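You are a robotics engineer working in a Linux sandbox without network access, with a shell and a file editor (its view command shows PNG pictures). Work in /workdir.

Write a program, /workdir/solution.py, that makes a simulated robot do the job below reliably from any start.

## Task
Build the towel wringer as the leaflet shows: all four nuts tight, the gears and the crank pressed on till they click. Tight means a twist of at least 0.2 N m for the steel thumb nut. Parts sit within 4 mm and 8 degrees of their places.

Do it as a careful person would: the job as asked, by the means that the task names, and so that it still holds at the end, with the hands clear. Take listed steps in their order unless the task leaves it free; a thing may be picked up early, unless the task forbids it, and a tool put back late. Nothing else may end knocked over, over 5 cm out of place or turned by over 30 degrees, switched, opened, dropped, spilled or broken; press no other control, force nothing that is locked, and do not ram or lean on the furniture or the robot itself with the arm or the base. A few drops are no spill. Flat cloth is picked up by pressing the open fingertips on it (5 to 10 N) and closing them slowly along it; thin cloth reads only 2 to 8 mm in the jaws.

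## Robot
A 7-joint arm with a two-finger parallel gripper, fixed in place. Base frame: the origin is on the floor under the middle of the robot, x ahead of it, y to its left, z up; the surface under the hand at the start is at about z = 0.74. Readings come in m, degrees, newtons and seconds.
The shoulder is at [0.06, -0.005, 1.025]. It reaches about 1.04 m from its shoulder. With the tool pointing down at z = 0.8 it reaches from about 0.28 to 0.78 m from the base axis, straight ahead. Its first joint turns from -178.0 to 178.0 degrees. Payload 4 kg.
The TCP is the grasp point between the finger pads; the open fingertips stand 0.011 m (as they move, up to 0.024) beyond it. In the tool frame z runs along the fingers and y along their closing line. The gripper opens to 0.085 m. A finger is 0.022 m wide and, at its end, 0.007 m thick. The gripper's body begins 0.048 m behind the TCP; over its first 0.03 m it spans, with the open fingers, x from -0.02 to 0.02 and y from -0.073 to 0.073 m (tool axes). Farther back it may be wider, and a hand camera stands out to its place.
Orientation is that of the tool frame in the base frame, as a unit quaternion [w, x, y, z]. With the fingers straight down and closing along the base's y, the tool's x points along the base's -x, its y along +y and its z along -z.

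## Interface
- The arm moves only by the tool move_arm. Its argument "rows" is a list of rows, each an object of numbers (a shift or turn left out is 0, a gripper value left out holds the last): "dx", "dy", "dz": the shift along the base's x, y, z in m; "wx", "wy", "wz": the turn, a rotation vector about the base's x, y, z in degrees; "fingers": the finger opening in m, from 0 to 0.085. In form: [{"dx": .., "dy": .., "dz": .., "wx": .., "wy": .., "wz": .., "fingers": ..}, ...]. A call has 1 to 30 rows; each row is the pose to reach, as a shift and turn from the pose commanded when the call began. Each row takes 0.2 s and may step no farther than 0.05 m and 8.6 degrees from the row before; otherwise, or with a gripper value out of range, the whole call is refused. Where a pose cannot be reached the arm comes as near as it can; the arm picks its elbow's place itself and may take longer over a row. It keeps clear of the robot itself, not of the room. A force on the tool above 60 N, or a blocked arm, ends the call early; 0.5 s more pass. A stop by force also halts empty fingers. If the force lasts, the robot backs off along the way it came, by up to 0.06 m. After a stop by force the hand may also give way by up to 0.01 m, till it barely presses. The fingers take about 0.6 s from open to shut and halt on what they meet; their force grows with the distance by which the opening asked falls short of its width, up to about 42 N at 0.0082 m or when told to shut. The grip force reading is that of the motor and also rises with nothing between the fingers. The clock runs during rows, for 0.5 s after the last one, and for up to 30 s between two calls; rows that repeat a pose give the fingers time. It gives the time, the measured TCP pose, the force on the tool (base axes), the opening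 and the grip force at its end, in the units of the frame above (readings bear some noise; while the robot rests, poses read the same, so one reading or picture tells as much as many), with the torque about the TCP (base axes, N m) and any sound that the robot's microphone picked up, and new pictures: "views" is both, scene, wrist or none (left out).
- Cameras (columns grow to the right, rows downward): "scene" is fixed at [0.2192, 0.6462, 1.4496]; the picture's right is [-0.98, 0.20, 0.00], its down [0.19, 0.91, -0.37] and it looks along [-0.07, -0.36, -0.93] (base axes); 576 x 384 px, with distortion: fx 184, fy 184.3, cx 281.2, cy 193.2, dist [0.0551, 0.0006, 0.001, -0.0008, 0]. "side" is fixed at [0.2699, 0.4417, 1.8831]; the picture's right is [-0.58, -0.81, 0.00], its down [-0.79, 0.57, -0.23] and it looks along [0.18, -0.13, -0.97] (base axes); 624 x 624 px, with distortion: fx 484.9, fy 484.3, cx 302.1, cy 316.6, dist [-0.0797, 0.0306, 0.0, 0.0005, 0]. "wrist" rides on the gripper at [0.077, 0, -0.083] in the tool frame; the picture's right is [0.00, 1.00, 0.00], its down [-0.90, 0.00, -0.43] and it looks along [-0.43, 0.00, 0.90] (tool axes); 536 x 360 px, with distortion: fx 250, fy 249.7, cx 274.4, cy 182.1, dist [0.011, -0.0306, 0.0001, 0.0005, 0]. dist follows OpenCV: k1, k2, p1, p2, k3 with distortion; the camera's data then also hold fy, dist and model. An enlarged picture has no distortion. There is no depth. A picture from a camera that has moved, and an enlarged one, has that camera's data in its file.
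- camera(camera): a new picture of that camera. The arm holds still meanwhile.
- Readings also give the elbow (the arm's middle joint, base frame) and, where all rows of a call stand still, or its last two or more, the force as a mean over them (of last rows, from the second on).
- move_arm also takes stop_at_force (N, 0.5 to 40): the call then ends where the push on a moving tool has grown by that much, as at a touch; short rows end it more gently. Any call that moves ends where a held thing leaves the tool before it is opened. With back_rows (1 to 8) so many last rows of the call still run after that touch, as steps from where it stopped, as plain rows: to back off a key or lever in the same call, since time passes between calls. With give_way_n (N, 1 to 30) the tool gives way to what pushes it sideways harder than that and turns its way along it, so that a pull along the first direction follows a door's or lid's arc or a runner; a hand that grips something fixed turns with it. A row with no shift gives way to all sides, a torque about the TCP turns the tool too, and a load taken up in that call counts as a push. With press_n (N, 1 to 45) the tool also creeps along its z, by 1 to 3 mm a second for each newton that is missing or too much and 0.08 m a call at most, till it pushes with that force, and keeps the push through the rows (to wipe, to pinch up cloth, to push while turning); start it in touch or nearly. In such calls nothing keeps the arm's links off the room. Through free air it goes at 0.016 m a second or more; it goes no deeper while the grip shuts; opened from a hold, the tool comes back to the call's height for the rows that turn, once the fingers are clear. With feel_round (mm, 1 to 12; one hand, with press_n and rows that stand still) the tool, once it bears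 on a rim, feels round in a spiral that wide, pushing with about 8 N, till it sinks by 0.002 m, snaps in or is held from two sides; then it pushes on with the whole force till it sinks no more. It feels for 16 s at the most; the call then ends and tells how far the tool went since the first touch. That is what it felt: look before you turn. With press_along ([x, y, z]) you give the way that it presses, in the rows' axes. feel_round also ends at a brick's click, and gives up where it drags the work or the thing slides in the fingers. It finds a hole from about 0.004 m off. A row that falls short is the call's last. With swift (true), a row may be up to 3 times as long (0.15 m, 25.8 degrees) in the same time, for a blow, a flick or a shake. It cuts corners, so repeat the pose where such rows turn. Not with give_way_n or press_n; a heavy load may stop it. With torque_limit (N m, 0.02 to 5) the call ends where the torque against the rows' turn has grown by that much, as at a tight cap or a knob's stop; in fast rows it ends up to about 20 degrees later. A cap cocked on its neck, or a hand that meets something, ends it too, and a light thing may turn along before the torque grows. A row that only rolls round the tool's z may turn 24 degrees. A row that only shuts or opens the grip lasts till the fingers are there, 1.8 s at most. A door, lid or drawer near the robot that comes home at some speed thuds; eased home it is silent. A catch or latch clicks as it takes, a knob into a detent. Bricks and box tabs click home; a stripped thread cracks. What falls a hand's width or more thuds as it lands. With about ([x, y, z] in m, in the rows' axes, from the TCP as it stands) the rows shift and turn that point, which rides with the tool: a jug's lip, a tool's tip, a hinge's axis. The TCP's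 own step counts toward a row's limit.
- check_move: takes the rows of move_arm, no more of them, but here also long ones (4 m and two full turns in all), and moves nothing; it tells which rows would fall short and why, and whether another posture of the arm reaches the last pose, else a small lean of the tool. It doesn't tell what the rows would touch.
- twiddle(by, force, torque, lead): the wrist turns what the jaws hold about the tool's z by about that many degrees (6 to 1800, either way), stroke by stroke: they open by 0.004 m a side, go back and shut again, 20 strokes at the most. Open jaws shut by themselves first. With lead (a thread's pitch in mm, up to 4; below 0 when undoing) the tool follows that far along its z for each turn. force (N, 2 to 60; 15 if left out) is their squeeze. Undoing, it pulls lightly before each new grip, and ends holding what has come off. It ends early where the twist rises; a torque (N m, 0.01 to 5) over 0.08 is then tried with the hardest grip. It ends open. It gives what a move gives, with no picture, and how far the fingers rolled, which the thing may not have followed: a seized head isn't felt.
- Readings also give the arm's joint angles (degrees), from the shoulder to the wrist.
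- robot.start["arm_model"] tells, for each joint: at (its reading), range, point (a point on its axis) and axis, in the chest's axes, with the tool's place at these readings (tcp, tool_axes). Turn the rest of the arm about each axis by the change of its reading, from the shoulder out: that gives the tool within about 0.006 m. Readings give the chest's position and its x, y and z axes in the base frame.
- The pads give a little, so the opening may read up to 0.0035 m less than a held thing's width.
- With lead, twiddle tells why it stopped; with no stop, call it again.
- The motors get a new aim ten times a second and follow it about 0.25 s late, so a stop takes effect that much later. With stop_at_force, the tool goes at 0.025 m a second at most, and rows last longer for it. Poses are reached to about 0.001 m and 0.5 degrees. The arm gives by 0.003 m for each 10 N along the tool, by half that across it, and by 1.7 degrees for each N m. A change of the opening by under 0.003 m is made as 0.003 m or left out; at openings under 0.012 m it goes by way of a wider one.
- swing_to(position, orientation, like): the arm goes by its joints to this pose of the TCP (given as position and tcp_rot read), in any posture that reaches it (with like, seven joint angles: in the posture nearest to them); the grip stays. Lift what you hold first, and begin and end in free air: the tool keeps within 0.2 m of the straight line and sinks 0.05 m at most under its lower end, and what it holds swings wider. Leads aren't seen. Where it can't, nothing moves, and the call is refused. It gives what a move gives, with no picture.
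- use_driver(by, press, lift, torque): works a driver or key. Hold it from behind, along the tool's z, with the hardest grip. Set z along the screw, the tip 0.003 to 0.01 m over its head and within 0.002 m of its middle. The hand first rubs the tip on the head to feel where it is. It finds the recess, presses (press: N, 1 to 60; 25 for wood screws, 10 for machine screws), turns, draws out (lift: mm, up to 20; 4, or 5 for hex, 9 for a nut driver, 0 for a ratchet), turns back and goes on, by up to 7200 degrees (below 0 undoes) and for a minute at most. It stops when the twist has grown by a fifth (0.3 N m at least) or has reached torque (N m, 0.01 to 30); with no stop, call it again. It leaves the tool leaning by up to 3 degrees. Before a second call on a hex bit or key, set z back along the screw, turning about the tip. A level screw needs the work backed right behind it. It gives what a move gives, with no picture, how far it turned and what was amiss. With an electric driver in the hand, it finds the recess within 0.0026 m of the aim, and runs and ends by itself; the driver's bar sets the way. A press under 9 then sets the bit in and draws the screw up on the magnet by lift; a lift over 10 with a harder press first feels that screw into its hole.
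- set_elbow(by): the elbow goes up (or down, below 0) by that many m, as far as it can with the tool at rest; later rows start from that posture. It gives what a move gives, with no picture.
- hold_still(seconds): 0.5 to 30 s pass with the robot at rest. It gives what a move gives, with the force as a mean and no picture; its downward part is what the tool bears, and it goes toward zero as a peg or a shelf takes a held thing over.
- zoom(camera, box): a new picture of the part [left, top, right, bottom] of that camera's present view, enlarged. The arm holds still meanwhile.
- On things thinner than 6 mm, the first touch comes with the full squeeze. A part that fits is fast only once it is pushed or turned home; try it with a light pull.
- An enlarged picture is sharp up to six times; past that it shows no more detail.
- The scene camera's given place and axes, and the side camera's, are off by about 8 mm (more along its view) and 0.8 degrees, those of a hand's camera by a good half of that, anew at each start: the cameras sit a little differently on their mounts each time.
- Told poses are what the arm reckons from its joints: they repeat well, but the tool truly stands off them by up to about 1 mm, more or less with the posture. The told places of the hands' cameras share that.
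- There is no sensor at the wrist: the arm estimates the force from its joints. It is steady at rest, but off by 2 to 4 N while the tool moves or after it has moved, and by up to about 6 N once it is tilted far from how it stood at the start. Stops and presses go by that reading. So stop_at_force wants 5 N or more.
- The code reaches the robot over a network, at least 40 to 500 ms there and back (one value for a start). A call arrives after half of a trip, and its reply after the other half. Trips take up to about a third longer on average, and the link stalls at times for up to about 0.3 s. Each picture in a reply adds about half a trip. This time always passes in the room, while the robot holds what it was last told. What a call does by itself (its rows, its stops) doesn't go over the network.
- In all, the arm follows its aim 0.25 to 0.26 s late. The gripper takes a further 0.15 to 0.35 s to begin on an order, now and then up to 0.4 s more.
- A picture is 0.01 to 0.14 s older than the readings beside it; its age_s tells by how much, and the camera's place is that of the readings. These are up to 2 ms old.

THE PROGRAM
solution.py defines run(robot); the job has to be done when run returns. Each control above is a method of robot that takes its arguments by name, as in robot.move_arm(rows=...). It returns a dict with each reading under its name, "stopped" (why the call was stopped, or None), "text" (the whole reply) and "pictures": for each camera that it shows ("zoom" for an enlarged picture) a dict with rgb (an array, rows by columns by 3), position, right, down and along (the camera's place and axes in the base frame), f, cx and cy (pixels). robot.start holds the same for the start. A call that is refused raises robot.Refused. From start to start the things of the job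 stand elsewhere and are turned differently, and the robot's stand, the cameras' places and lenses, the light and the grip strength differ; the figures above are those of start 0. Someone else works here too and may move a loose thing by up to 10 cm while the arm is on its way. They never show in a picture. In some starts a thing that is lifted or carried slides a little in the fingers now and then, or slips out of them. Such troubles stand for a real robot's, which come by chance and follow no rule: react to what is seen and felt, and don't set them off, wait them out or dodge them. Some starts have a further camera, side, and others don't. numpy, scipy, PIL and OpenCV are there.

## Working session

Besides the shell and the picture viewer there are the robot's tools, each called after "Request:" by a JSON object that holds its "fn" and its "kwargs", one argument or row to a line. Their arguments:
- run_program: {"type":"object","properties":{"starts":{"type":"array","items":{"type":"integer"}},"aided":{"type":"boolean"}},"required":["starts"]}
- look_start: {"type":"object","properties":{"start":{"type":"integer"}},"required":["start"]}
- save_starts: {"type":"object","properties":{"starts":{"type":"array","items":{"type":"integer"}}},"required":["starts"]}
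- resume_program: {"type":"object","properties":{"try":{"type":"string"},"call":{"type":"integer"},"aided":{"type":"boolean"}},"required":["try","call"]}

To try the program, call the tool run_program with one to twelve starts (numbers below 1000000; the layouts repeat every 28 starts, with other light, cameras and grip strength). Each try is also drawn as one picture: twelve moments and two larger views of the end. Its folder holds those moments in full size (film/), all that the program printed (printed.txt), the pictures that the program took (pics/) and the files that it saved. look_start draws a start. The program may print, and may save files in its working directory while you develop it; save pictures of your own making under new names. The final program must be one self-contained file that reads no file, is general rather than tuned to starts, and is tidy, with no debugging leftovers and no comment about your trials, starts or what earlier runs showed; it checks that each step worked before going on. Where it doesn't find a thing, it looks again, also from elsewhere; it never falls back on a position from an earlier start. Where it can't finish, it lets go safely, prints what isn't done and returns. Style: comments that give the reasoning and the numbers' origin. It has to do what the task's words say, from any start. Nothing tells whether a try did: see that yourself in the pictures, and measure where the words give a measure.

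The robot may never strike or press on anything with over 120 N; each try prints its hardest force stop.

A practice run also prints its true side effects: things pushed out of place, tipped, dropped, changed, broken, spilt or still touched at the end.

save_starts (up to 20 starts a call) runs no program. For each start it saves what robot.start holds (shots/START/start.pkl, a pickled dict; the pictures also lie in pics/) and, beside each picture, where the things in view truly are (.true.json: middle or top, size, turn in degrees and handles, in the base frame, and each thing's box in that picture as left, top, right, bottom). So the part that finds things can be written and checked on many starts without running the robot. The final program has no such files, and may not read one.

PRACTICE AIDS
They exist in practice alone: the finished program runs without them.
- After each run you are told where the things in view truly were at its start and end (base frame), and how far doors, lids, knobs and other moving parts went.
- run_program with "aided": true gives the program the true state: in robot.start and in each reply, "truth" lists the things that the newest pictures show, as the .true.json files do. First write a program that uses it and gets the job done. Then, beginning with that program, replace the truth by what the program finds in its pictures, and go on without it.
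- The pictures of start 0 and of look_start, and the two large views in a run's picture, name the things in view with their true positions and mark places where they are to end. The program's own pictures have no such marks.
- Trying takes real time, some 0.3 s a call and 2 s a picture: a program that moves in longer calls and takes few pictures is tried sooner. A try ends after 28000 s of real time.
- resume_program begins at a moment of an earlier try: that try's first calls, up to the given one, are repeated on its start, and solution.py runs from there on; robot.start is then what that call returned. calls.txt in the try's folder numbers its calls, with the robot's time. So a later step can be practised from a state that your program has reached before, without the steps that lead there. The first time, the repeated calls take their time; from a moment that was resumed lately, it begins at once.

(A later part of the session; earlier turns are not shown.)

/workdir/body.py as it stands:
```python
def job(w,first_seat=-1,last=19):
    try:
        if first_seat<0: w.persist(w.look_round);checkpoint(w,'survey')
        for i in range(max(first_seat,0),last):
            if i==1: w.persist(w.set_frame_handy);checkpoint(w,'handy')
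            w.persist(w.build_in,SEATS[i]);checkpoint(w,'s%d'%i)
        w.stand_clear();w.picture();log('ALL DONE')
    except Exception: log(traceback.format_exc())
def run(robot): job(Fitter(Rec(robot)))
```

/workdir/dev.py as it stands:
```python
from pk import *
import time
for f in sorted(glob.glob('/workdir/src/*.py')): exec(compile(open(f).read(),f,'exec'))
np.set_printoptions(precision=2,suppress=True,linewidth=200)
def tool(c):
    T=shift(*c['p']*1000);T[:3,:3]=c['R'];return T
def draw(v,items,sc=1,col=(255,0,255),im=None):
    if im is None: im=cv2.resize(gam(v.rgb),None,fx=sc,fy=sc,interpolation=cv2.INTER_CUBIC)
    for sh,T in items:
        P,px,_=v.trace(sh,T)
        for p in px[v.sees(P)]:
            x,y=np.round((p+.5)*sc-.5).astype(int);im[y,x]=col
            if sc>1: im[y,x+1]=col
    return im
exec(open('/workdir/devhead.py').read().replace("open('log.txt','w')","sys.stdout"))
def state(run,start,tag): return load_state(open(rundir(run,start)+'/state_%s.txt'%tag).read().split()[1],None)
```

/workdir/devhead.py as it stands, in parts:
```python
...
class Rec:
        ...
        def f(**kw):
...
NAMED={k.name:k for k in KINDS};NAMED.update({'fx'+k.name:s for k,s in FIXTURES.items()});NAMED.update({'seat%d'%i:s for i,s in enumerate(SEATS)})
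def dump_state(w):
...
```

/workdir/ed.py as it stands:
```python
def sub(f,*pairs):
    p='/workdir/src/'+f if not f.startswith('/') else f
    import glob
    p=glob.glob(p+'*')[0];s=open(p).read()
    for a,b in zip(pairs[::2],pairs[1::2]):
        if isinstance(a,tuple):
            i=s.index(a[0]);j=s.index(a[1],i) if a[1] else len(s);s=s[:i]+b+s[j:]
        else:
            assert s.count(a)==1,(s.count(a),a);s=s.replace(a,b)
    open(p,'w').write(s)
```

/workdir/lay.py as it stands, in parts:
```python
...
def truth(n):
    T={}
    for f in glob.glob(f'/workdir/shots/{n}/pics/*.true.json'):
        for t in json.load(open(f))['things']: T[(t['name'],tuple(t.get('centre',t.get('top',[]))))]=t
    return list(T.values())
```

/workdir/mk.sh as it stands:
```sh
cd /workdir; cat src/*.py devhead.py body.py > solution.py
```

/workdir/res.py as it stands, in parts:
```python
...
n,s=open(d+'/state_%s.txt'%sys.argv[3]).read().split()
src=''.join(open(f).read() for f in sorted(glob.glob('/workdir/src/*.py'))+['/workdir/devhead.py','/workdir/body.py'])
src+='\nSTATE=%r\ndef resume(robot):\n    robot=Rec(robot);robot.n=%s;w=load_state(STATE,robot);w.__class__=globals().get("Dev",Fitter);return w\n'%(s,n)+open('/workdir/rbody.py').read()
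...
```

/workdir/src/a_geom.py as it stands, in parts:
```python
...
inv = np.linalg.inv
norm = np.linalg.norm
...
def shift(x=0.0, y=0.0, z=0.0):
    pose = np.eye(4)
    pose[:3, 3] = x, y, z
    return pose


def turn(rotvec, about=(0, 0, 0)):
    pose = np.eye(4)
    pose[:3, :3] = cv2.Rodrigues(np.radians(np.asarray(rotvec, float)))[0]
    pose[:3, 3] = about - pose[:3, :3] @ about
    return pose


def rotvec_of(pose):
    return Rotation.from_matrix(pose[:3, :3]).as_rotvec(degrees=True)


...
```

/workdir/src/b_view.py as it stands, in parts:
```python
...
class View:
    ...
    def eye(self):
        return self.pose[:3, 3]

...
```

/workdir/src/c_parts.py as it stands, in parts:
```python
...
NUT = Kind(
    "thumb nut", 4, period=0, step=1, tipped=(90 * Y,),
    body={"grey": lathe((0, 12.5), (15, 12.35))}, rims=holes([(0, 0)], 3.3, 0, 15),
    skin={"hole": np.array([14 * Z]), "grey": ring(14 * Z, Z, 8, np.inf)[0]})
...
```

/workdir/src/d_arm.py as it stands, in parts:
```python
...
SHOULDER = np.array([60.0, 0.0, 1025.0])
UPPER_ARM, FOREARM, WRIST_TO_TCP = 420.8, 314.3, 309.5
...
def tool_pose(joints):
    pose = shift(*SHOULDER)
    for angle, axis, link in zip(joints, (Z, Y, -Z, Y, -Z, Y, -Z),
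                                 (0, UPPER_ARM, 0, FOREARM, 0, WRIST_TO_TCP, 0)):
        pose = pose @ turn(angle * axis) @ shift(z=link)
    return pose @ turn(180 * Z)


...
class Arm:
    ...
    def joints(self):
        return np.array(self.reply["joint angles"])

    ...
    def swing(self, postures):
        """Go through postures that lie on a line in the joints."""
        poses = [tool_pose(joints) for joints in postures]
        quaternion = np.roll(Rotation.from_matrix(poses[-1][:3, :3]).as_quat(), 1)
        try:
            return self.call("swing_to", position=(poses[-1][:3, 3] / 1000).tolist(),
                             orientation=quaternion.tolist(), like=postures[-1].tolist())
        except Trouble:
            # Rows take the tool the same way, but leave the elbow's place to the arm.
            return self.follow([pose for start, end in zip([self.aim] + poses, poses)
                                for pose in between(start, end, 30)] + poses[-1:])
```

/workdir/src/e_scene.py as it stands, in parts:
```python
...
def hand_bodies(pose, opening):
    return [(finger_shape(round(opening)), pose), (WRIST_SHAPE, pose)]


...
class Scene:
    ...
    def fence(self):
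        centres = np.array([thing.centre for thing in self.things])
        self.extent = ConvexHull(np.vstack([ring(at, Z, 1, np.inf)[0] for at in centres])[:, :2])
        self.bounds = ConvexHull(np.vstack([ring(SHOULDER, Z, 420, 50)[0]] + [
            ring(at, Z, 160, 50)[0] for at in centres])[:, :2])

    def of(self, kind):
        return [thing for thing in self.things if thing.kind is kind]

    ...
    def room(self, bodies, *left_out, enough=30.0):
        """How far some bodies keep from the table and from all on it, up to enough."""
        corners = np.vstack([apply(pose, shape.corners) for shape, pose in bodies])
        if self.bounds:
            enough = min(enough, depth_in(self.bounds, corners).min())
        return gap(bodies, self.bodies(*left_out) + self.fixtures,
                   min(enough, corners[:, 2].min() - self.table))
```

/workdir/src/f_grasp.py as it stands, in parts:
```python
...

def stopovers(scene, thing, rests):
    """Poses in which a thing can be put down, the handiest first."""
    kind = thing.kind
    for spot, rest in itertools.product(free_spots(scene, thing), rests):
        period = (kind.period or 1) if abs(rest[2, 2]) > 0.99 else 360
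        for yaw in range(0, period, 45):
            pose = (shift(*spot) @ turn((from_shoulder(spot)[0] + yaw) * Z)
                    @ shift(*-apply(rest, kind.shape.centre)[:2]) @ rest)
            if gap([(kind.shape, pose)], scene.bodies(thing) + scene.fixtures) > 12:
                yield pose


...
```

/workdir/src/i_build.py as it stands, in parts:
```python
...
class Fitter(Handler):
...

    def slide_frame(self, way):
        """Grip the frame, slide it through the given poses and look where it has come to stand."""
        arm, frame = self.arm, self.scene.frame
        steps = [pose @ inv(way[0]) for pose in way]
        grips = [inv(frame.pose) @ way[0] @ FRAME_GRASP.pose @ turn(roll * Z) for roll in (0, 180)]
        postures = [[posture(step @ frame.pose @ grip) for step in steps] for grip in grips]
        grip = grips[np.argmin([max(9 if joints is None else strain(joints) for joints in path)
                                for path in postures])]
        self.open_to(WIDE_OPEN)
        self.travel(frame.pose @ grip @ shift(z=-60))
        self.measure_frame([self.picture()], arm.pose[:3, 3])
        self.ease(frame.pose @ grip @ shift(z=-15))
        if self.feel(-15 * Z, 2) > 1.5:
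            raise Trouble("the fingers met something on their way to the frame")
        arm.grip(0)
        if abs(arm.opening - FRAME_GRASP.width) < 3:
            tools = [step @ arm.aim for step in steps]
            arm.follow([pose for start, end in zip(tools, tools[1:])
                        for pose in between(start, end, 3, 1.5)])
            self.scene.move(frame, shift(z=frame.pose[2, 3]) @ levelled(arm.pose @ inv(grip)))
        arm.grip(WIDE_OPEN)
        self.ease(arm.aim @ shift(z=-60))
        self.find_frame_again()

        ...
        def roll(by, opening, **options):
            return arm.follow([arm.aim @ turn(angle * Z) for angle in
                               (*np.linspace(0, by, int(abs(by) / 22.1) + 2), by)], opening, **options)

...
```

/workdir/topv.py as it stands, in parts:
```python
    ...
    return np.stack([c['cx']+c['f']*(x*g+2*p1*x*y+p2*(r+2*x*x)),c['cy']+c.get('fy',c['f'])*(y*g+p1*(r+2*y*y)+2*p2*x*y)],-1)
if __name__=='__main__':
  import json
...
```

```bash
cd /workdir && python - <<'E'
from ed import sub
sub('g_',"(1, 1, 1, 0.02, 0.02, 1), (1,))","(1, 1, 0.1, 0.02, 0.02, 1), (1,))")
E
sh mk.sh && echo "def run(robot): job(Fitter(Rec(robot)),-1,0)" >> solution.py && python -c "import solution"; cat pk.py lay.py; ls runs | tail -20
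```

```text
import sys,glob,pickle,os,numpy as np,cv2
def rundir(run,start=None): return sorted(glob.glob(f'/workdir/runs/{int(run):03d}_start'+('*' if start is None else str(start))))[0]
def load(run,i,start=None): return pickle.load(open(rundir(run,start)+f'/c{i:03d}.pkl','rb'))
def sheet(ims,cols,out='m.jpg',sc=1,labels=None):
    if os.path.exists(out):os.remove(out)
    h=max(i.shape[0] for i in ims);w=max(i.shape[1] for i in ims);L=[]
    for k,i in enumerate(ims):
        m=np.zeros((h,w,3),'u1');m[:i.shape[0],:i.shape[1]]=i
        if sc!=1:m=cv2.resize(m,None,fx=sc,fy=sc,interpolation=cv2.INTER_AREA if sc<1 else cv2.INTER_CUBIC)
        if labels is not None:cv2.putText(m,str(labels[k]),(3,14),0,.5,(255,255,0),1)
        L.append(m)
    L+=[L[0]*0]*(-len(L)%cols)
    cv2.imwrite(out,np.vstack([np.hstack(L[i:i+cols]) for i in range(0,len(L),cols)])[...,::-1],[1,93])
def gam(i,g=.7): return (255*(i/255)**g).astype('u1')
def pics(run,start):
    d=rundir(run,start);M=pickle.load(open(d+'/meta.pkl','rb'))
    F=sorted([f for f in glob.glob(d+'/pics/*.png') if ('wrist' in f or 'zoom' in f)],key=lambda f:int(os.path.basename(f).split('_')[0]))[-len(M):]
    class P(dict):
        def __missing__(s,k):
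            if k!='rgb':raise KeyError(k)
            return cv2.imread(s['file'])[...,::-1].copy()
    return [P(m,file=f) for m,f in zip(M,F)]
import json,glob
def truth(n):
    T={}
    for f in glob.glob(f'/workdir/shots/{n}/pics/*.true.json'):
        for t in json.load(open(f))['things']: T[(t['name'],tuple(t.get('centre',t.get('top',[]))))]=t
    return list(T.values())
023_start26
024_start26
025_start26
026_start0
026_start1
026_start2
026_start3
026_start4
026_start5
027_start10
027_start11
027_start12
027_start13
027_start14
027_start15
027_start5
027_start6
027_start7
027_start8
027_start9
```

Request:
{"fn": "run_program", "kwargs": {
  "starts": [16,17,18,19,20,21,22,23,24,25,27],
  "aided": true
}}

```text
start 16: the program ran to its end; ended at 204 s after 84 calls; force stops 0; side effects: none; picture: runs/028_start16/film.png
truly, at the start (base frame, m): wringer frame middle [0.609, 0.265, 0.841], turned 165.0 degrees; drip pan middle [0.38, 0.292, 0.751], turned -91.0 degrees; bearing block middle [0.874, -0.061, 0.753], turned -131.0 degrees; pressure saddle middle [0.608, -0.259, 0.752], turned -120.0 degrees; coil spring middle [0.575, 0.005, 0.753], turned 32.0 degrees; bearing block middle [0.439, -0.311, 0.753], turned 93.0 degrees; pressure saddle middle [0.392, 0.058, 0.752], turned 161.0 degrees; coil spring middle [0.624, 0.08, 0.753], turned 61.0 degrees; lower roller middle [0.381, 0.534, 0.768], turned -169.0 degrees; upper roller middle [0.458, 0.557, 0.768], turned -170.0 degrees; feed board middle [0.589, 0.569, 0.762], turned -109.0 degrees; feed board middle [0.661, 0.545, 0.762], turned -109.0 degrees; bridge middle [0.665, -0.1, 0.762], turned -90.0 degrees; steel thumb nut middle [0.37, -0.091, 0.747], turned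 164.0 degrees; steel thumb nut middle [0.446, -0.136, 0.747], turned 55.0 degrees; steel thumb nut middle [0.451, -0.215, 0.747], turned -85.0 degrees
truly, at the end (base frame, m): wringer frame middle [0.609, 0.265, 0.841], turned 165.0 degrees; drip pan middle [0.38, 0.292, 0.751], turned -91.0 degrees; bearing block middle [0.874, -0.061, 0.753], turned -131.0 degrees; pressure saddle middle [0.608, -0.259, 0.752], turned -120.0 degrees; coil spring middle [0.575, 0.005, 0.753], turned 32.0 degrees; bearing block middle [0.439, -0.311, 0.753], turned 93.0 degrees; pressure saddle middle [0.392, 0.058, 0.752], turned 161.0 degrees; coil spring middle [0.624, 0.08, 0.753], turned 61.0 degrees; lower roller middle [0.381, 0.534, 0.768], turned -169.0 degrees; upper roller middle [0.458, 0.557, 0.768], turned -170.0 degrees; feed board middle [0.589, 0.569, 0.762], turned -109.0 degrees; feed board middle [0.661, 0.545, 0.762], turned -109.0 degrees; bridge middle [0.665, -0.1, 0.762], turned -90.0 degrees; steel thumb nut middle [0.37, -0.091, 0.747], turned 164.0 degrees; steel thumb nut middle [0.446, -0.136, 0.747], turned 55.0 degrees; steel thumb nut middle [0.451, -0.215, 0.747], turned -85.0 degrees

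start 17: the program ran to its end; ended at 237 s after 91 calls; force stops 0; side effects: none; picture: runs/028_start17/film.png
truly, at the start (base frame, m): wringer frame middle [0.525, 0.079, 0.841], turned -95.0 degrees; drip pan middle [0.349, 0.085, 0.751], turned -78.0 degrees; bearing block middle [0.32, -0.231, 0.753], turned 39.0 degrees; pressure saddle middle [0.662, 0.046, 0.752], turned -91.0 degrees; coil spring middle [0.384, -0.05, 0.753], turned 128.0 degrees; bearing block middle [0.409, -0.16, 0.753], turned 96.0 degrees; pressure saddle middle [0.518, -0.107, 0.752], turned 75.0 degrees; coil spring middle [0.709, -0.182, 0.753], turned -152.0 degrees; lower roller middle [0.376, 0.4, 0.768], turned -171.0 degrees; upper roller middle [0.454, 0.421, 0.768], turned -172.0 degrees; feed board middle [0.59, 0.341, 0.762], turned -84.0 degrees; feed board middle [0.665, 0.349, 0.762], turned -84.0 degrees; bridge middle [0.615, -0.25, 0.762], turned -90.0 degrees; steel thumb nut middle [0.668, -0.09, 0.747], turned 127.0 degrees; steel thumb nut middle [0.325, -0.326, 0.747], turned -164.0 degrees; steel thumb nut middle [0.376, -0.358, 0.747], turned -41.0 degrees
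truly, at the end (base frame, m): wringer frame middle [0.525, 0.079, 0.841], turned -95.0 degrees; drip pan middle [0.349, 0.085, 0.751], turned -78.0 degrees; bearing block middle [0.32, -0.231, 0.753], turned 39.0 degrees; pressure saddle middle [0.662, 0.046, 0.752], turned -91.0 degrees; coil spring middle [0.384, -0.05, 0.753], turned 128.0 degrees; bearing block middle [0.409, -0.16, 0.753], turned 96.0 degrees; pressure saddle middle [0.518, -0.107, 0.752], turned 75.0 degrees; coil spring middle [0.709, -0.182, 0.753], turned -152.0 degrees; lower roller middle [0.376, 0.4, 0.768], turned -171.0 degrees; upper roller middle [0.454, 0.421, 0.768], turned -172.0 degrees; feed board middle [0.59, 0.341, 0.762], turned -84.0 degrees; feed board middle [0.665, 0.349, 0.762], turned -84.0 degrees; bridge middle [0.615, -0.25, 0.762], turned -90.0 degrees; steel thumb nut middle [0.668, -0.09, 0.747], turned 127.0 degrees; steel thumb nut middle [0.325, -0.326, 0.747], turned -164.0 degrees; steel thumb nut middle [0.376, -0.358, 0.747], turned -41.0 degrees

start 18: the program ran to its end; ended at 191 s after 80 calls; force stops 0; side effects: none; picture: runs/028_start18/film.png
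truly, at the start (base frame, m): wringer frame middle [0.609, 0.189, 0.841], turned -169.0 degrees; drip pan middle [0.368, 0.176, 0.751], turned 102.0 degrees; bearing block middle [0.422, -0.169, 0.753], turned 89.0 degrees; pressure saddle middle [0.378, -0.022, 0.752], turned 46.0 degrees; coil spring middle [0.706, 0.003, 0.753], turned 158.0 degrees; bearing block middle [0.489, -0.1, 0.753], turned 17.0 degrees; pressure saddle middle [0.552, -0.099, 0.752], turned -38.0 degrees; coil spring middle [0.451, 0.018, 0.753], turned 40.0 degrees; lower roller middle [0.428, 0.465, 0.768], turned -174.0 degrees; upper roller middle [0.507, 0.481, 0.768], turned -175.0 degrees; feed board middle [0.651, 0.493, 0.762], turned -86.0 degrees; feed board middle [0.727, 0.498, 0.762], turned -86.0 degrees; bridge middle [0.657, -0.15, 0.762], turned -90.0 degrees; steel thumb nut middle [0.635, 0.032, 0.747], turned -124.0 degrees; steel thumb nut middle [0.405, -0.26, 0.747], turned 177.0 degrees; steel thumb nut middle [0.558, -0.043, 0.747], turned -41.0 degrees
truly, at the end (base frame, m): wringer frame middle [0.609, 0.189, 0.841], turned -169.0 degrees; drip pan middle [0.368, 0.176, 0.751], turned 102.0 degrees; bearing block middle [0.422, -0.169, 0.753], turned 89.0 degrees; pressure saddle middle [0.378, -0.022, 0.752], turned 46.0 degrees; coil spring middle [0.706, 0.003, 0.753], turned 158.0 degrees; bearing block middle [0.489, -0.1, 0.753], turned 17.0 degrees; pressure saddle middle [0.552, -0.099, 0.752], turned -38.0 degrees; coil spring middle [0.451, 0.018, 0.753], turned 40.0 degrees; lower roller middle [0.428, 0.465, 0.768], turned -174.0 degrees; upper roller middle [0.507, 0.481, 0.768], turned -175.0 degrees; feed board middle [0.651, 0.493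, 0.762], turned -86.0 degrees; feed board middle [0.727, 0.498, 0.762], turned -86.0 degrees; bridge middle [0.657, -0.15, 0.762], turned -90.0 degrees; steel thumb nut middle [0.635, 0.032, 0.747], turned -124.0 degrees; steel thumb nut middle [0.405, -0.26, 0.747], turned 177.0 degrees; steel thumb nut middle [0.558, -0.043, 0.747], turned -41.0 degrees

start 19: the program ran to its end; ended at 241 s after 97 calls; force stops 0; side effects: none; picture: runs/028_start19/film.png
truly, at the start (base frame, m): wringer frame middle [0.492, 0.137, 0.841], turned 86.0 degrees; drip pan middle [0.352, 0.166, 0.751], turned -93.0 degrees; bearing block middle [0.645, 0.161, 0.753], turned -8.0 degrees; pressure saddle middle [0.299, -0.258, 0.752], turned 178.0 degrees; coil spring middle [0.371, -0.049, 0.753], turned 105.0 degrees; bearing block middle [0.382, -0.2, 0.753], turned -47.0 degrees; pressure saddle middle [0.519, -0.04, 0.752], turned -89.0 degrees; coil spring middle [0.395, -0.251, 0.753], turned 92.0 degrees; lower roller middle [0.386, 0.452, 0.768], turned -176.0 degrees; upper roller middle [0.465, 0.466, 0.768], turned -177.0 degrees; feed board middle [0.54, 0.479, 0.762], turned -91.0 degrees; feed board middle [0.616, 0.478, 0.762], turned -91.0 degrees; bridge middle [0.644, -0.157, 0.762], turned -71.0 degrees; steel thumb nut middle [0.407, -0.119, 0.747], turned 66.0 degrees; steel thumb nut middle [0.629, 0.074, 0.747], turned -51.0 degrees; steel thumb nut middle [0.46, -0.113, 0.747], turned 136.0 degrees
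truly, at the end (base frame, m): wringer frame middle [0.492, 0.137, 0.841], turned 86.0 degrees; drip pan middle [0.352, 0.166, 0.751], turned -93.0 degrees; bearing block middle [0.645, 0.161, 0.753], turned -8.0 degrees; pressure saddle middle [0.299, -0.258, 0.752], turned 178.0 degrees; coil spring middle [0.371, -0.049, 0.753], turned 105.0 degrees; bearing block middle [0.382, -0.2, 0.753], turned -47.0 degrees; pressure saddle middle [0.519, -0.04, 0.752], turned -89.0 degrees; coil spring middle [0.395, -0.251, 0.753], turned 92.0 degrees; lower roller middle [0.386, 0.452, 0.768], turned -176.0 degrees; upper roller middle [0.465, 0.466, 0.768], turned -177.0 degrees; feed board middle [0.54, 0.479, 0.762], turned -91.0 degrees; feed board middle [0.616, 0.478, 0.762], turned -91.0 degrees; bridge middle [0.644, -0.157, 0.762], turned -71.0 degrees; steel thumb nut middle [0.407, -0.119, 0.747], turned 66.0 degrees; steel thumb nut middle [0.629, 0.074, 0.747], turned -51.0 degrees; steel thumb nut middle [0.46, -0.113, 0.747], turned 136.0 degrees

start 20: the program ran to its end; ended at 192 s after 87 calls; force stops 0; side effects: none; picture: runs/028_start20/film.png
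truly, at the start (base frame, m): wringer frame middle [0.36, 0.544, 0.841], turned -45.0 degrees; drip pan middle [0.187, 0.47, 0.751], turned -12.0 degrees; bearing block middle [0.284, 0.303, 0.753], turned -111.0 degrees; pressure saddle middle [0.667, 0.562, 0.752], turned -86.0 degrees; coil spring middle [0.514, 0.454, 0.753], turned 125.0 degrees; bearing block middle [0.555, 0.181, 0.753], turned -168.0 degrees; pressure saddle middle [0.579, 0.521, 0.752], turned -150.0 degrees; coil spring middle [0.602, 0.26, 0.753], turned 2.0 degrees; lower roller middle [0.011, 0.626, 0.768], turned -114.0 degrees; upper roller middle [0.037, 0.702, 0.768], turned -115.0 degrees; feed board middle [0.145, 0.765, 0.762], turned -53.0 degrees; feed board middle [0.205, 0.81, 0.762], turned -53.0 degrees; bridge middle [0.636, 0.362, 0.762], turned -41.0 degrees; steel thumb nut middle [0.592, 0.141, 0.747], turned 106.0 degrees; steel thumb nut middle [0.642, 0.048, 0.747], turned 167.0 degrees; steel thumb nut middle [0.449, 0.239, 0.747], turned -133.0 degrees
truly, at the end (base frame, m): wringer frame middle [0.36, 0.544, 0.841], turned -45.0 degrees; drip pan middle [0.187, 0.47, 0.751], turned -12.0 degrees; bearing block middle [0.284, 0.303, 0.753], turned -111.0 degrees; pressure saddle middle [0.667, 0.562, 0.752], turned -86.0 degrees; coil spring middle [0.514, 0.454, 0.753], turned 125.0 degrees; bearing block middle [0.555, 0.181, 0.753], turned -168.0 degrees; pressure saddle middle [0.579, 0.521, 0.752], turned -150.0 degrees; coil spring middle [0.602, 0.26, 0.753], turned 2.0 degrees; lower roller middle [0.011, 0.626, 0.768], turned -114.0 degrees; upper roller middle [0.037, 0.702, 0.768], turned -115.0 degrees; feed board middle [0.145, 0.765, 0.762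], turned -53.0 degrees; feed board middle [0.205, 0.81, 0.762], turned -53.0 degrees; bridge middle [0.636, 0.362, 0.762], turned -41.0 degrees; steel thumb nut middle [0.592, 0.141, 0.747], turned 106.0 degrees; steel thumb nut middle [0.642, 0.048, 0.747], turned 167.0 degrees; steel thumb nut middle [0.449, 0.239, 0.747], turned -133.0 degrees

start 21: the program ran to its end; ended at 196 s after 84 calls; force stops 0; side effects: none; picture: runs/028_start21/film.png
truly, at the start (base frame, m): wringer frame middle [0.328, 0.439, 0.841], turned -45.0 degrees; drip pan middle [0.201, 0.344, 0.751], turned -58.0 degrees; bearing block middle [0.553, 0.423, 0.753], turned -51.0 degrees; pressure saddle middle [0.39, 0.586, 0.752], turned 81.0 degrees; coil spring middle [0.579, 0.186, 0.753], turned -93.0 degrees; bearing block middle [0.468, 0.161, 0.753], turned -100.0 degrees; pressure saddle middle [0.492, 0.035, 0.752], turned -174.0 degrees; coil spring middle [0.387, 0.144, 0.753], turned 163.0 degrees; lower roller middle [0.019, 0.525, 0.768], turned -138.0 degrees; upper roller middle [0.073, 0.586, 0.768], turned -138.0 degrees; feed board middle [0.147, 0.678, 0.762], turned -64.0 degrees; feed board middle [0.215, 0.711, 0.762], turned -64.0 degrees; bridge middle [0.655, 0.271, 0.762], turned -41.0 degrees; steel thumb nut middle [0.573, 0.496, 0.747], turned -84.0 degrees; steel thumb nut middle [0.417, 0.25, 0.747], turned 141.0 degrees; steel thumb nut middle [0.309, 0.176, 0.747], turned -136.0 degrees
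truly, at the end (base frame, m): wringer frame middle [0.328, 0.439, 0.841], turned -45.0 degrees; drip pan middle [0.201, 0.344, 0.751], turned -58.0 degrees; bearing block middle [0.553, 0.423, 0.753], turned -51.0 degrees; pressure saddle middle [0.39, 0.586, 0.752], turned 81.0 degrees; coil spring middle [0.579, 0.186, 0.753], turned -93.0 degrees; bearing block middle [0.468, 0.161, 0.753], turned -100.0 degrees; pressure saddle middle [0.492, 0.035, 0.752], turned -174.0 degrees; coil spring middle [0.387, 0.144, 0.753], turned 163.0 degrees; lower roller middle [0.019, 0.525, 0.768], turned -138.0 degrees; upper roller middle [0.073, 0.586, 0.768], turned -138.0 degrees; feed board middle [0.147, 0.678, 0.762], turned -64.0 degrees; feed board middle [0.215, 0.711, 0.762], turned -64.0 degrees; bridge middle [0.655, 0.271, 0.762], turned -41.0 degrees; steel thumb nut middle [0.573, 0.496, 0.747], turned -84.0 degrees; steel thumb nut middle [0.417, 0.25, 0.747], turned 141.0 degrees; steel thumb nut middle [0.309, 0.176, 0.747], turned -136.0 degrees

start 22: the program ran to its end; ended at 197 s after 83 calls; force stops 0; side effects: none; picture: runs/028_start22/film.png
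truly, at the start (base frame, m): wringer frame middle [0.616, 0.237, 0.841], turned -82.0 degrees; drip pan middle [0.424, 0.237, 0.751], turned -95.0 degrees; bearing block middle [0.545, -0.105, 0.753], turned -167.0 degrees; pressure saddle middle [0.416, -0.085, 0.752], turned 158.0 degrees; coil spring middle [0.582, -0.197, 0.753], turned -2.0 degrees; bearing block middle [0.453, -0.255, 0.753], turned 61.0 degrees; pressure saddle middle [0.753, 0.186, 0.752], turned -93.0 degrees; coil spring middle [0.785, 0.084, 0.753], turned -150.0 degrees; lower roller middle [0.44, 0.504, 0.768], turned -174.0 degrees; upper roller middle [0.519, 0.52, 0.768], turned -175.0 degrees; feed board middle [0.662, 0.519, 0.762], turned -88.0 degrees; feed board middle [0.738, 0.522, 0.762], turned -88.0 degrees; bridge middle [0.715, -0.1, 0.762], turned -90.0 degrees; steel thumb nut middle [0.642, 0.067, 0.747], turned 134.0 degrees; steel thumb nut middle [0.614, 0.014, 0.747], turned -39.0 degrees; steel thumb nut middle [0.924, 0.04, 0.747], turned -128.0 degrees
truly, at the end (base frame, m): wringer frame middle [0.616, 0.237, 0.841], turned -82.0 degrees; drip pan middle [0.424, 0.237, 0.751], turned -95.0 degrees; bearing block middle [0.545, -0.105, 0.753], turned -167.0 degrees; pressure saddle middle [0.416, -0.085, 0.752], turned 158.0 degrees; coil spring middle [0.582, -0.197, 0.753], turned -2.0 degrees; bearing block middle [0.453, -0.255, 0.753], turned 61.0 degrees; pressure saddle middle [0.753, 0.186, 0.752], turned -93.0 degrees; coil spring middle [0.785, 0.084, 0.753], turned -150.0 degrees; lower roller middle [0.44, 0.504, 0.768], turned -174.0 degrees; upper roller middle [0.519, 0.52, 0.768], turned -175.0 degrees; feed board middle [0.662, 0.519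, 0.762], turned -88.0 degrees; feed board middle [0.738, 0.522, 0.762], turned -88.0 degrees; bridge middle [0.715, -0.1, 0.762], turned -90.0 degrees; steel thumb nut middle [0.642, 0.067, 0.747], turned 134.0 degrees; steel thumb nut middle [0.614, 0.014, 0.747], turned -39.0 degrees; steel thumb nut middle [0.924, 0.04, 0.747], turned -128.0 degrees

start 23: the program ran to its end; ended at 201 s after 80 calls; force stops 0; side effects: none; picture: runs/028_start23/film.png
truly, at the start (base frame, m): wringer frame middle [0.653, 0.145, 0.841], turned 93.0 degrees; drip pan middle [0.459, 0.178, 0.751], turned -20.0 degrees; bearing block middle [0.579, -0.271, 0.753], turned 123.0 degrees; pressure saddle middle [0.485, 0.006, 0.752], turned -65.0 degrees; coil spring middle [0.487, -0.438, 0.753], turned -25.0 degrees; bearing block middle [0.632, -0.029, 0.753], turned -107.0 degrees; pressure saddle middle [0.564, -0.121, 0.752], turned -110.0 degrees; coil spring middle [0.572, -0.192, 0.753], turned 105.0 degrees; lower roller middle [0.417, 0.447, 0.768], turned 171.0 degrees; upper roller middle [0.498, 0.442, 0.768], turned 170.0 degrees; feed board middle [0.612, 0.424, 0.762], turned -81.0 degrees; feed board middle [0.687, 0.437, 0.762], turned -81.0 degrees; bridge middle [0.665, -0.2, 0.762], turned -90.0 degrees; steel thumb nut middle [0.728, -0.072, 0.747], turned 55.0 degrees; steel thumb nut middle [0.378, -0.297, 0.747], turned -180.0 degrees; steel thumb nut middle [0.474, 0.094, 0.747], turned -14.0 degrees
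truly, at the end (base frame, m): wringer frame middle [0.653, 0.145, 0.841], turned 93.0 degrees; drip pan middle [0.459, 0.178, 0.751], turned -20.0 degrees; bearing block middle [0.579, -0.271, 0.753], turned 123.0 degrees; pressure saddle middle [0.485, 0.006, 0.752], turned -65.0 degrees; coil spring middle [0.487, -0.438, 0.753], turned -25.0 degrees; bearing block middle [0.632, -0.029, 0.753], turned -107.0 degrees; pressure saddle middle [0.564, -0.121, 0.752], turned -110.0 degrees; coil spring middle [0.572, -0.192, 0.753], turned 105.0 degrees; lower roller middle [0.417, 0.447, 0.768], turned 171.0 degrees; upper roller middle [0.498, 0.442, 0.768], turned 170.0 degrees; feed board middle [0.612, 0.424, 0.762], turned -81.0 degrees; feed board middle [0.687, 0.437, 0.762], turned -81.0 degrees; bridge middle [0.665, -0.2, 0.762], turned -90.0 degrees; steel thumb nut middle [0.728, -0.072, 0.747], turned 55.0 degrees; steel thumb nut middle [0.378, -0.297, 0.747], turned -180.0 degrees; steel thumb nut middle [0.474, 0.094, 0.747], turned -14.0 degrees

start 24: the program ran to its end; ended at 222 s after 92 calls; force stops 0; side effects: none; picture: runs/028_start24/film.png
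truly, at the start (base frame, m): wringer frame middle [0.618, 0.221, 0.841], turned 4.0 degrees; drip pan middle [0.42, 0.155, 0.751], turned -95.0 degrees; bearing block middle [0.85, 0.017, 0.753], turned 79.0 degrees; pressure saddle middle [0.695, 0.06, 0.752], turned -30.0 degrees; coil spring middle [0.606, 0.074, 0.753], turned -156.0 degrees; bearing block middle [0.538, -0.069, 0.753], turned 95.0 degrees; pressure saddle middle [0.348, -0.065, 0.752], turned -136.0 degrees; coil spring middle [0.396, -0.13, 0.753], turned 4.0 degrees; lower roller middle [0.397, 0.559, 0.768], turned 173.0 degrees; upper roller middle [0.478, 0.557, 0.768], turned 172.0 degrees; feed board middle [0.644, 0.508, 0.762], turned -88.0 degrees; feed board middle [0.72, 0.51, 0.762], turned -88.0 degrees; bridge middle [0.643, -0.093, 0.762], turned -84.0 degrees; steel thumb nut middle [0.446, -0.275, 0.747], turned -123.0 degrees; steel thumb nut middle [0.502, -0.28, 0.747], turned -160.0 degrees; steel thumb nut middle [0.497, 0.096, 0.747], turned 179.0 degrees
truly, at the end (base frame, m): wringer frame middle [0.618, 0.221, 0.841], turned 4.0 degrees; drip pan middle [0.42, 0.155, 0.751], turned -95.0 degrees; bearing block middle [0.85, 0.017, 0.753], turned 79.0 degrees; pressure saddle middle [0.695, 0.06, 0.752], turned -30.0 degrees; coil spring middle [0.606, 0.074, 0.753], turned -156.0 degrees; bearing block middle [0.538, -0.069, 0.753], turned 95.0 degrees; pressure saddle middle [0.348, -0.065, 0.752], turned -136.0 degrees; coil spring middle [0.396, -0.13, 0.753], turned 4.0 degrees; lower roller middle [0.397, 0.559, 0.768], turned 173.0 degrees; upper roller middle [0.478, 0.557, 0.768], turned 172.0 degrees; feed board middle [0.644, 0.508, 0.762], turned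 -88.0 degrees; feed board middle [0.72, 0.51, 0.762], turned -88.0 degrees; bridge middle [0.643, -0.093, 0.762], turned -84.0 degrees; steel thumb nut middle [0.446, -0.275, 0.747], turned -123.0 degrees; steel thumb nut middle [0.502, -0.28, 0.747], turned -160.0 degrees; steel thumb nut middle [0.497, 0.096, 0.747], turned 179.0 degrees

start 25: the program ran to its end; ended at 205 s after 81 calls; force stops 0; side effects: none; picture: runs/028_start25/film.png
truly, at the start (base frame, m): wringer frame middle [0.573, 0.187, 0.841], turned -91.0 degrees; drip pan middle [0.4, 0.236, 0.751], turned -108.0 degrees; bearing block middle [0.477, -0.14, 0.753], turned -39.0 degrees; pressure saddle middle [0.431, 0.051, 0.752], turned -115.0 degrees; coil spring middle [0.739, -0.053, 0.753], turned -159.0 degrees; bearing block middle [0.73, 0.205, 0.753], turned 110.0 degrees; pressure saddle middle [0.396, -0.109, 0.752], turned 29.0 degrees; coil spring middle [0.514, 0.019, 0.753], turned -81.0 degrees; lower roller middle [0.369, 0.507, 0.768], turned -174.0 degrees; upper roller middle [0.448, 0.524, 0.768], turned -174.0 degrees; feed board middle [0.639, 0.511, 0.762], turned -57.0 degrees; feed board middle [0.703, 0.553, 0.762], turned -57.0 degrees; bridge middle [0.636, -0.077, 0.762], turned -92.0 degrees; steel thumb nut middle [0.712, 0.05, 0.747], turned 84.0 degrees; steel thumb nut middle [0.672, -0.291, 0.747], turned 163.0 degrees; steel thumb nut middle [0.736, -0.105, 0.747], turned -4.0 degrees
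truly, at the end (base frame, m): wringer frame middle [0.573, 0.187, 0.841], turned -91.0 degrees; drip pan middle [0.4, 0.236, 0.751], turned -108.0 degrees; bearing block middle [0.477, -0.14, 0.753], turned -39.0 degrees; pressure saddle middle [0.431, 0.051, 0.752], turned -115.0 degrees; coil spring middle [0.739, -0.053, 0.753], turned -159.0 degrees; bearing block middle [0.73, 0.205, 0.753], turned 110.0 degrees; pressure saddle middle [0.396, -0.109, 0.752], turned 29.0 degrees; coil spring middle [0.514, 0.019, 0.753], turned -81.0 degrees; lower roller middle [0.369, 0.507, 0.768], turned -174.0 degrees; upper roller middle [0.448, 0.524, 0.768], turned -174.0 degrees; feed board middle [0.639, 0.511, 0.762], turned -57.0 degrees; feed board middle [0.703, 0.553, 0.762], turned -57.0 degrees; bridge middle [0.636, -0.077, 0.762], turned -92.0 degrees; steel thumb nut middle [0.712, 0.05, 0.747], turned 84.0 degrees; steel thumb nut middle [0.672, -0.291, 0.747], turned 163.0 degrees; steel thumb nut middle [0.736, -0.105, 0.747], turned -4.0 degrees

start 27: the program ran to its end; ended at 188 s after 82 calls; force stops 0; side effects: none; picture: runs/028_start27/film.png
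truly, at the start (base frame, m): wringer frame middle [0.518, 0.196, 0.841], turned -94.0 degrees; drip pan middle [0.33, 0.254, 0.751], turned -77.0 degrees; bearing block middle [0.417, 0.02, 0.753], turned -172.0 degrees; pressure saddle middle [0.485, -0.173, 0.752], turned 153.0 degrees; coil spring middle [0.354, -0.041, 0.753], turned -31.0 degrees; bearing block middle [0.36, 0.101, 0.753], turned -136.0 degrees; pressure saddle middle [0.685, 0.143, 0.752], turned 12.0 degrees; coil spring middle [0.319, 0.027, 0.753], turned 11.0 degrees; lower roller middle [0.338, 0.509, 0.768], turned -164.0 degrees; upper roller middle [0.413, 0.539, 0.768], turned -165.0 degrees; feed board middle [0.595, 0.553, 0.762], turned -99.0 degrees; feed board middle [0.67, 0.541, 0.762], turned -99.0 degrees; bridge middle [0.631, -0.088, 0.762], turned -79.0 degrees; steel thumb nut middle [0.453, -0.093, 0.747], turned 69.0 degrees; steel thumb nut middle [0.332, -0.103, 0.747], turned -144.0 degrees; steel thumb nut middle [0.306, -0.279, 0.747], turned -44.0 degrees
truly, at the end (base frame, m): wringer frame middle [0.518, 0.196, 0.841], turned -94.0 degrees; drip pan middle [0.33, 0.254, 0.751], turned -77.0 degrees; bearing block middle [0.417, 0.02, 0.753], turned -172.0 degrees; pressure saddle middle [0.485, -0.173, 0.752], turned 153.0 degrees; coil spring middle [0.354, -0.041, 0.753], turned -31.0 degrees; bearing block middle [0.36, 0.101, 0.753], turned -136.0 degrees; pressure saddle middle [0.685, 0.143, 0.752], turned 12.0 degrees; coil spring middle [0.319, 0.027, 0.753], turned 11.0 degrees; lower roller middle [0.338, 0.509, 0.768], turned -164.0 degrees; upper roller middle [0.413, 0.539, 0.768], turned -165.0 degrees; feed board middle [0.595, 0.553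, 0.762], turned -99.0 degrees; feed board middle [0.67, 0.541, 0.762], turned -99.0 degrees; bridge middle [0.631, -0.088, 0.762], turned -79.0 degrees; steel thumb nut middle [0.453, -0.093, 0.747], turned 69.0 degrees; steel thumb nut middle [0.332, -0.103, 0.747], turned -144.0 degrees; steel thumb nut middle [0.306, -0.279, 0.747], turned -44.0 degrees
```

```bash
cd /workdir && for s in 16 17 18 19 20 21 22 23 24 25 27; do echo "== $s"; grep -E "^mount|^missing|TROUBLE|Error|^ends|REFUSED" runs/028_start$s/log.txt | cut -c1-150; done
cat > t.py <<'E'
from dev import *
from lay import truth
names={'wringer frame':'frame','coil spring':'spring','steel thumb nut':'thumb nut'}
for n in [16,17,18,19,20,21,22,23,24,25,27]:
    w=state(28,n,'survey');e=[]
    for t in truth(n):
        k=NAMED[names.get(t['name'],t['name'])];c=np.array(t.get('centre',t.get('middle')))*1000
        e.append(min([norm((x.centre-c)[:2]) for x in w.scene.of(k)] or [999]))
    print(n,len(w.scene.things),np.round(e,1))
E
python t.py
```

```text
== 16
mount [ 5.29  2.7  -4.15] [0.24 0.24 0.15] [608.33 264.69 739.8 ] 164.93309099410808 0.5623898490532393 10
ends [0.01 0.28]
ends [0.   0.45]
missing []
== 17
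mount [0.8  4.45 6.61] [-0.11  0.01  0.44] [525.31  78.69 740.12] 84.36847732360563 0.5372848917088112 10
ends [0.   0.31]
ends [0.01 0.49]
missing []
== 18
mount [0.38 1.95 2.86] [-0.15  0.45 -0.22] [608.76 188.97 739.5 ] 11.022913546943547 0.5650692596448762 10
ends [0.   0.26]
ends [0.   0.52]
missing []
== 19
mount [-4.46 -1.26 10.49] [0.12 0.54 0.11] [491.77 135.95 739.91] 86.08632736802035 0.5654873413121364 10
ends [0.   0.32]
ends [0.01 0.56]
missing []
== 20
mount [-1.4   1.63 13.78] [ 0.25 -0.31 -0.49] [359.69 543.86 740.11] 135.14503402600923 0.5928182375350773 10
ends [0.01 0.25]
ends [0.   0.51]
missing []
== 21
mount [ 5.47 -2.11 -5.15] [-0.01  0.3   0.14] [327.51 439.15 740.15] 135.29098144983197 0.587628813528285 10
ends [0.01 0.4 ]
ends [0.  0.6]
missing []
== 22
mount [ 0.72 -2.01 -6.07] [-0.37  0.04 -0.27] [614.41 237.84 740.43] 97.96271692171146 0.5465060857163794 10
ends [0.08 0.33]
ends [0.   0.58]
missing []
== 23
mount [ 2.84 -1.3   1.14] [-0.09 -0.21 -0.26] [653.7  145.99 740.03] 92.72133833712886 0.5618617534779418 10
ends [0.01 0.44]
ends [0.01 0.62]
missing []
== 24
mount [ 0.47 -5.91 -1.45] [-0.05 -0.18  0.06] [617.63 220.18 740.37] 4.564746137473924 0.5779963313461152 10
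ends [0.01 0.2 ]
ends [0.01 0.64]
missing []
== 25
mount [ 1.49 -1.47  4.68] [ 0.14 -0.01 -0.02] [572.62 187.31 739.96] 88.56159982153335 0.6000138007689811 10
ends [0.01 0.29]
ends [0.   0.61]
missing []
== 27
mount [-0.03 -2.31  7.88] [-0.12  0.35  0.31] [517.48 194.33 740.43] 86.06188440128527 0.5652771517244917 10
ends [0.   0.26]
ends [0.   0.61]
missing []
16 21 [0.7 0.4 0.3 0.7 0.6 0.6 0.4 0.4 0.7 0.8 0.7 0.9 0.2 0.3 0.3 0.6]
17 21 [0.4 0.7 0.4 4.4 2.8 1.9 1.2 2.3 2.3 3.5 2.6 2.8 0.9 0.5 1.1 1.4]
18 21 [0.2 1.5 0.8 1.2 0.3 1.  0.5 0.6 1.  1.6 1.  0.8 0.9 0.8 1.1 0.9]
19 21 [1.1 1.6 1.7 1.9 1.9 2.  1.8 1.8 1.3 2.2 1.4 1.8 2.3 1.6 1.2 2. ]
20 21 [0.3 1.4 1.  1.  0.8 0.9 1.  0.9 1.  0.6 1.1 0.4 0.3 0.6 0.5 0.3]
21 21 [0.5 0.6 0.7 0.7 0.5 1.5 0.5 0.6 0.2 1.3 0.9 0.3 0.6 0.4 1.  1.2]
22 21 [1.7 2.6 1.  1.5 2.2 1.4 2.  1.8 1.7 1.8 1.9 2.1 1.4 1.6 1.8 1.8]
23 21 [1.2 1.5 1.3 1.5 1.9 0.9 1.5 0.9 0.5 1.3 2.2 1.9 1.2 1.4 1.3 1.4]
24 21 [0.9 1.4 0.6 1.3 0.8 0.5 0.5 0.8 1.1 1.8 0.9 0.7 1.  0.4 0.5 1.2]
25 21 [0.5 1.1 0.2 0.4 0.9 0.4 1.2 1.  0.2 1.  0.2 1.1 0.7 0.5 0.6 0.8]
27 21 [1.7 1.8 2.2 1.2 2.  2.2 1.8 2.  1.8 3.3 2.3 2.5 1.5 2.1 1.8 1.6]
```

```bash
cd /workdir && cat > dry.py <<'E'
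# offline dry run: python dry.py START... ; kinematic fake robot, vision stubbed
from dev import *
import traceback
OUT=[]
def log(*a): OUT.append(' '.join(str(x) for x in a))
REAL=np.array([[-175,175],[-126,126],[-175,175],[2,145],[-175,175],[-117,117],[-175,175]],float)
def ik(q,T):
    q=q.copy()
    for it in range(25):
        P=tool_pose(q);e=np.r_[(T-P)[:3,3]/5,rotvec_of(T@inv(P))]
        if norm(e)<.01:break
        pose=shift(*SHOULDER);J=[]
        for a,ax,l in zip(q,(Z,Y,-Z,Y,-Z,Y,-Z),(0,UPPER_ARM,0,FOREARM,0,WRIST_TO_TCP,0)):
            d=pose[:3,:3]@ax;J.append(np.r_[np.radians(np.cross(d,P[:3,3]-pose[:3,3]))/5,d]);pose=pose@turn(a*ax)@shift(z=l)
        J=np.array(J).T
        for _ in range(2):
            dq=J.T@np.linalg.solve(J@J.T+1e-3*np.eye(6),e)
            out=(q+dq<REAL[:,0])&(q<=REAL[:,0])|(q+dq>REAL[:,1])&(q>=REAL[:,1])
            if not out.any():break
            J[:,out]=0
        q=np.clip(q+dq*min(1,15/np.abs(dq).max()),*REAL.T)
    return q,norm(e)
class Fake:
    class Refused(Exception):pass
    def __init__(s,w): s.w=w;s.q,_=ik(w.arm.joints,w.arm.aim);s.T=w.arm.aim;s.width=w.arm.opening;s.n=0;s.t=0;s.pics=0;s.t0=0
    def reply(s,stopped=None,**k):
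        s.n+=1;s.t+=.8
        return dict(position=(s.T[:3,3]/1000).tolist(),tcp_rot=np.roll(Rotation.from_matrix(s.T[:3,:3]).as_quat(),1).tolist(),width=s.width/1000,stopped=stopped,wrist_force=[0,0,0],torque=[0,0,0],**{'joint angles':s.q.tolist()},**k)
    def check(s,Ts,what):
        w=s.w;sc=w.scene;b=sc.bounds;sc.bounds=None
        skip=[w.held]+[t for t in sc.things if t.kind is NUT and norm(t.centre-Ts[-1][:3,3])<25]+[sc.frame]*(abs(s.width-72)<.1)
        r=min(sc.room(hand_bodies(T,s.width),*skip,enough=1) for T in Ts);sc.bounds=b
        if r<0.2: log('!! hand touches %.1f'%r,what,[f.name for f in traceback.extract_stack()[-9:-3]])
    def move_arm(s,rows,**k):
        T0=s.T;Ts=[];prev=T0
        for r in rows:
            T=shift(*[1000*r[a] for a in('dx','dy','dz')])@turn([r[a] for a in('wx','wy','wz')],T0[:3,3])@T0
            d=rotvec_of(inv(prev)@T)
            if norm((T-prev)[:3,3])>50 or (norm(d)>8.6 and not(norm(d[:2])<.5 and norm(d)<=24)): raise s.Refused('long row')
            q,e=ik(s.q,T);prev=T
            if np.abs(q-s.q).max()>45: log('!! joint jump',s.q.round(),q.round())
            s.q=q
            if e>.3:
                s.T=tool_pose(q);log('!! short',q.round(),[f.name for f in traceback.extract_stack()[-9:-3]]);return s.reply('short')
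            s.T=T;Ts.append(T)
            if 'fingers' in r:
                s.width=1000*r['fingers']
                if s.width==0:
                    s.width=72 if 'slide_frame' in [f.name for f in traceback.extract_stack()] else s.w.want
        s.check(Ts,'rows')
        return s.reply(heard='snap' if 'press_n' in k else '')
    def swing_to(s,position,orientation,like):
        like=np.array(like);s.check([tool_pose(q) for q in np.linspace(s.q,like,12)],'swing')
        s.q=like;s.T=tool_pose(like);return s.reply()
    def twiddle(s,**k): return s.reply('tight')
class V: pass
def fit(views,shape,pose,*a,**k):
    return pose,.6
def matches_of(*a):return []
def scan(*a):return []
def likeness(*a):return 1
class Dry(Fitter):
    def picture(s,*a): s.robot.pics+=1;return V()
    def take(s,plan): s.want=plan.grasp.width;return super().take(plan)
    def survey(s,*a,**k): log('!! survey')
def checkpoint(w,tag): log('==',tag,w.robot.n,'cpu %.0f'%(time.time()-w.t0));w.states[tag]=dump_state_(w)
def dump_state_(w):
    st=w.states;w.states=None;c=w.__class__;w.__class__=Fitter
    try: return dump_state(w)
    finally: w.states=st;w.__class__=c
def make(w):
    w.__class__=Dry
    if not isinstance(getattr(w.scene,'bounds',None),ConvexHull): w.scene.fence()
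    for k,v in DEFAULTS.items():
        if not hasattr(w,k): setattr(w,k,v)
    w.robot=w.arm.robot=Fake(w);w.t0=time.time();w.states={};return w
DEFAULTS={}
def surveyed(n): return make(state(12 if n==26 else 26 if n<5 else 27 if n<16 else 28,n,'survey'))
exec(open('/workdir/body.py').read())
if __name__=='__main__':
    os.makedirs('/workdir/dry',exist_ok=True)
    for n in map(int,sys.argv[1:]):
        OUT.clear();w=surveyed(n);job(w)
        open('/workdir/dry/%d.txt'%n,'w').write('\n'.join(OUT));pickle.dump(w.states,open('/workdir/dry/%d.pkl'%n,'wb'))
        last='';print('#### start',n,'calls',w.robot.n,'pics',w.robot.pics,'cpu %.0f'%(time.time()-w.t0),'ALL DONE' in OUT[-1]);seen=set()
        for l in OUT:
            if l.startswith('=='):last=l.split()[1]
            if l.startswith(('!!','TROUBLE','slide','stopover','NOT')) and (last,l[:14]) not in seen: print('  after',last,l[:170]);seen.add((last,l[:14]))
            if l.startswith('Traceback') and 'Trouble:' not in l: print(l[-700:])
        sys.stdout.flush()
E
export OMP_NUM_THREADS=1 OPENBLAS_NUM_THREADS=1; (timeout 500 python dry.py 26 > d1.txt 2>&1 &  timeout 500 python dry.py 3 > d2.txt 2>&1; wait); cat d1.txt d2.txt; grep == dry/26.txt | tr '\n' ' '
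```

```text
missing []
take drip pan 1.9 [350.52  92.16 750.26] [ 8.74  0.   28.21] [ 0.34  0.   -0.94] 14 0
#### start 26 calls 0 pics 0 cpu 1 False
  after  !! survey
e(plan)
                                                     ~~~~~~~~~~~~^^^^^^
  File "/workdir/src/h_work.py", line 56, in take
    self.open_to(grasp.width + plan.pick.play)
    ~~~~~~~~~~~~^^^^^^^^^^^^^^^^^^^^^^^^^^^^^^
  File "/workdir/src/g_look.py", line 35, in open_to
    self.arm.grip(opening)
    ~~~~~~~~~~~~~^^^^^^^^^
  File "/workdir/src/d_arm.py", line 157, in grip
    self.follow([self.aim], opening)
    ~~~~~~~~~~~^^^^^^^^^^^^^^^^^^^^^
  File "/workdir/src/d_arm.py", line 140, in follow
    part, rows, readings = poses[done:done + 30], [], self.readings
                                                      ^^^^^^^^^^^^^
AttributeError: 'Arm' object has no attribute 'readings'

missing []
take drip pan 1.2 [ 443.84 -143.77  750.91] [ 8.74  0.   28.21] [ 0.34  0.   -0.94] 14 0
#### start 3 calls 3 pics 1 cpu 0 False
  after  !! survey

                       ~~~~~~~~~~~~~^^^^^^^
  File "/workdir/src/g_look.py", line 163, in close_up
    pose, _ = fit(views, kind.shape, thing.pose, doubt, reaches)
              ~~~^^^^^^^^^^^^^^^^^^^^^^^^^^^^^^^^^^^^^^^^^^^^^^^
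  File "/workdir/src/b_view.py", line 229, in fit
    matches = matches_of(views, shape, pose, reach)
  File "/workdir/src/b_view.py", line 199, in matches_of
    found = [Match(view, shape, pose, reach) for view in views]
             ~~~~~^^^^^^^^^^^^^^^^^^^^^^^^^^
  File "/workdir/src/b_view.py", line 165, in __init__
    points, pixels, normals = view.trace(shape, pose)
                              ^^^^^^^^^^
AttributeError: 'V' object has no attribute 'trace'

== survey 0 cpu 0 
```

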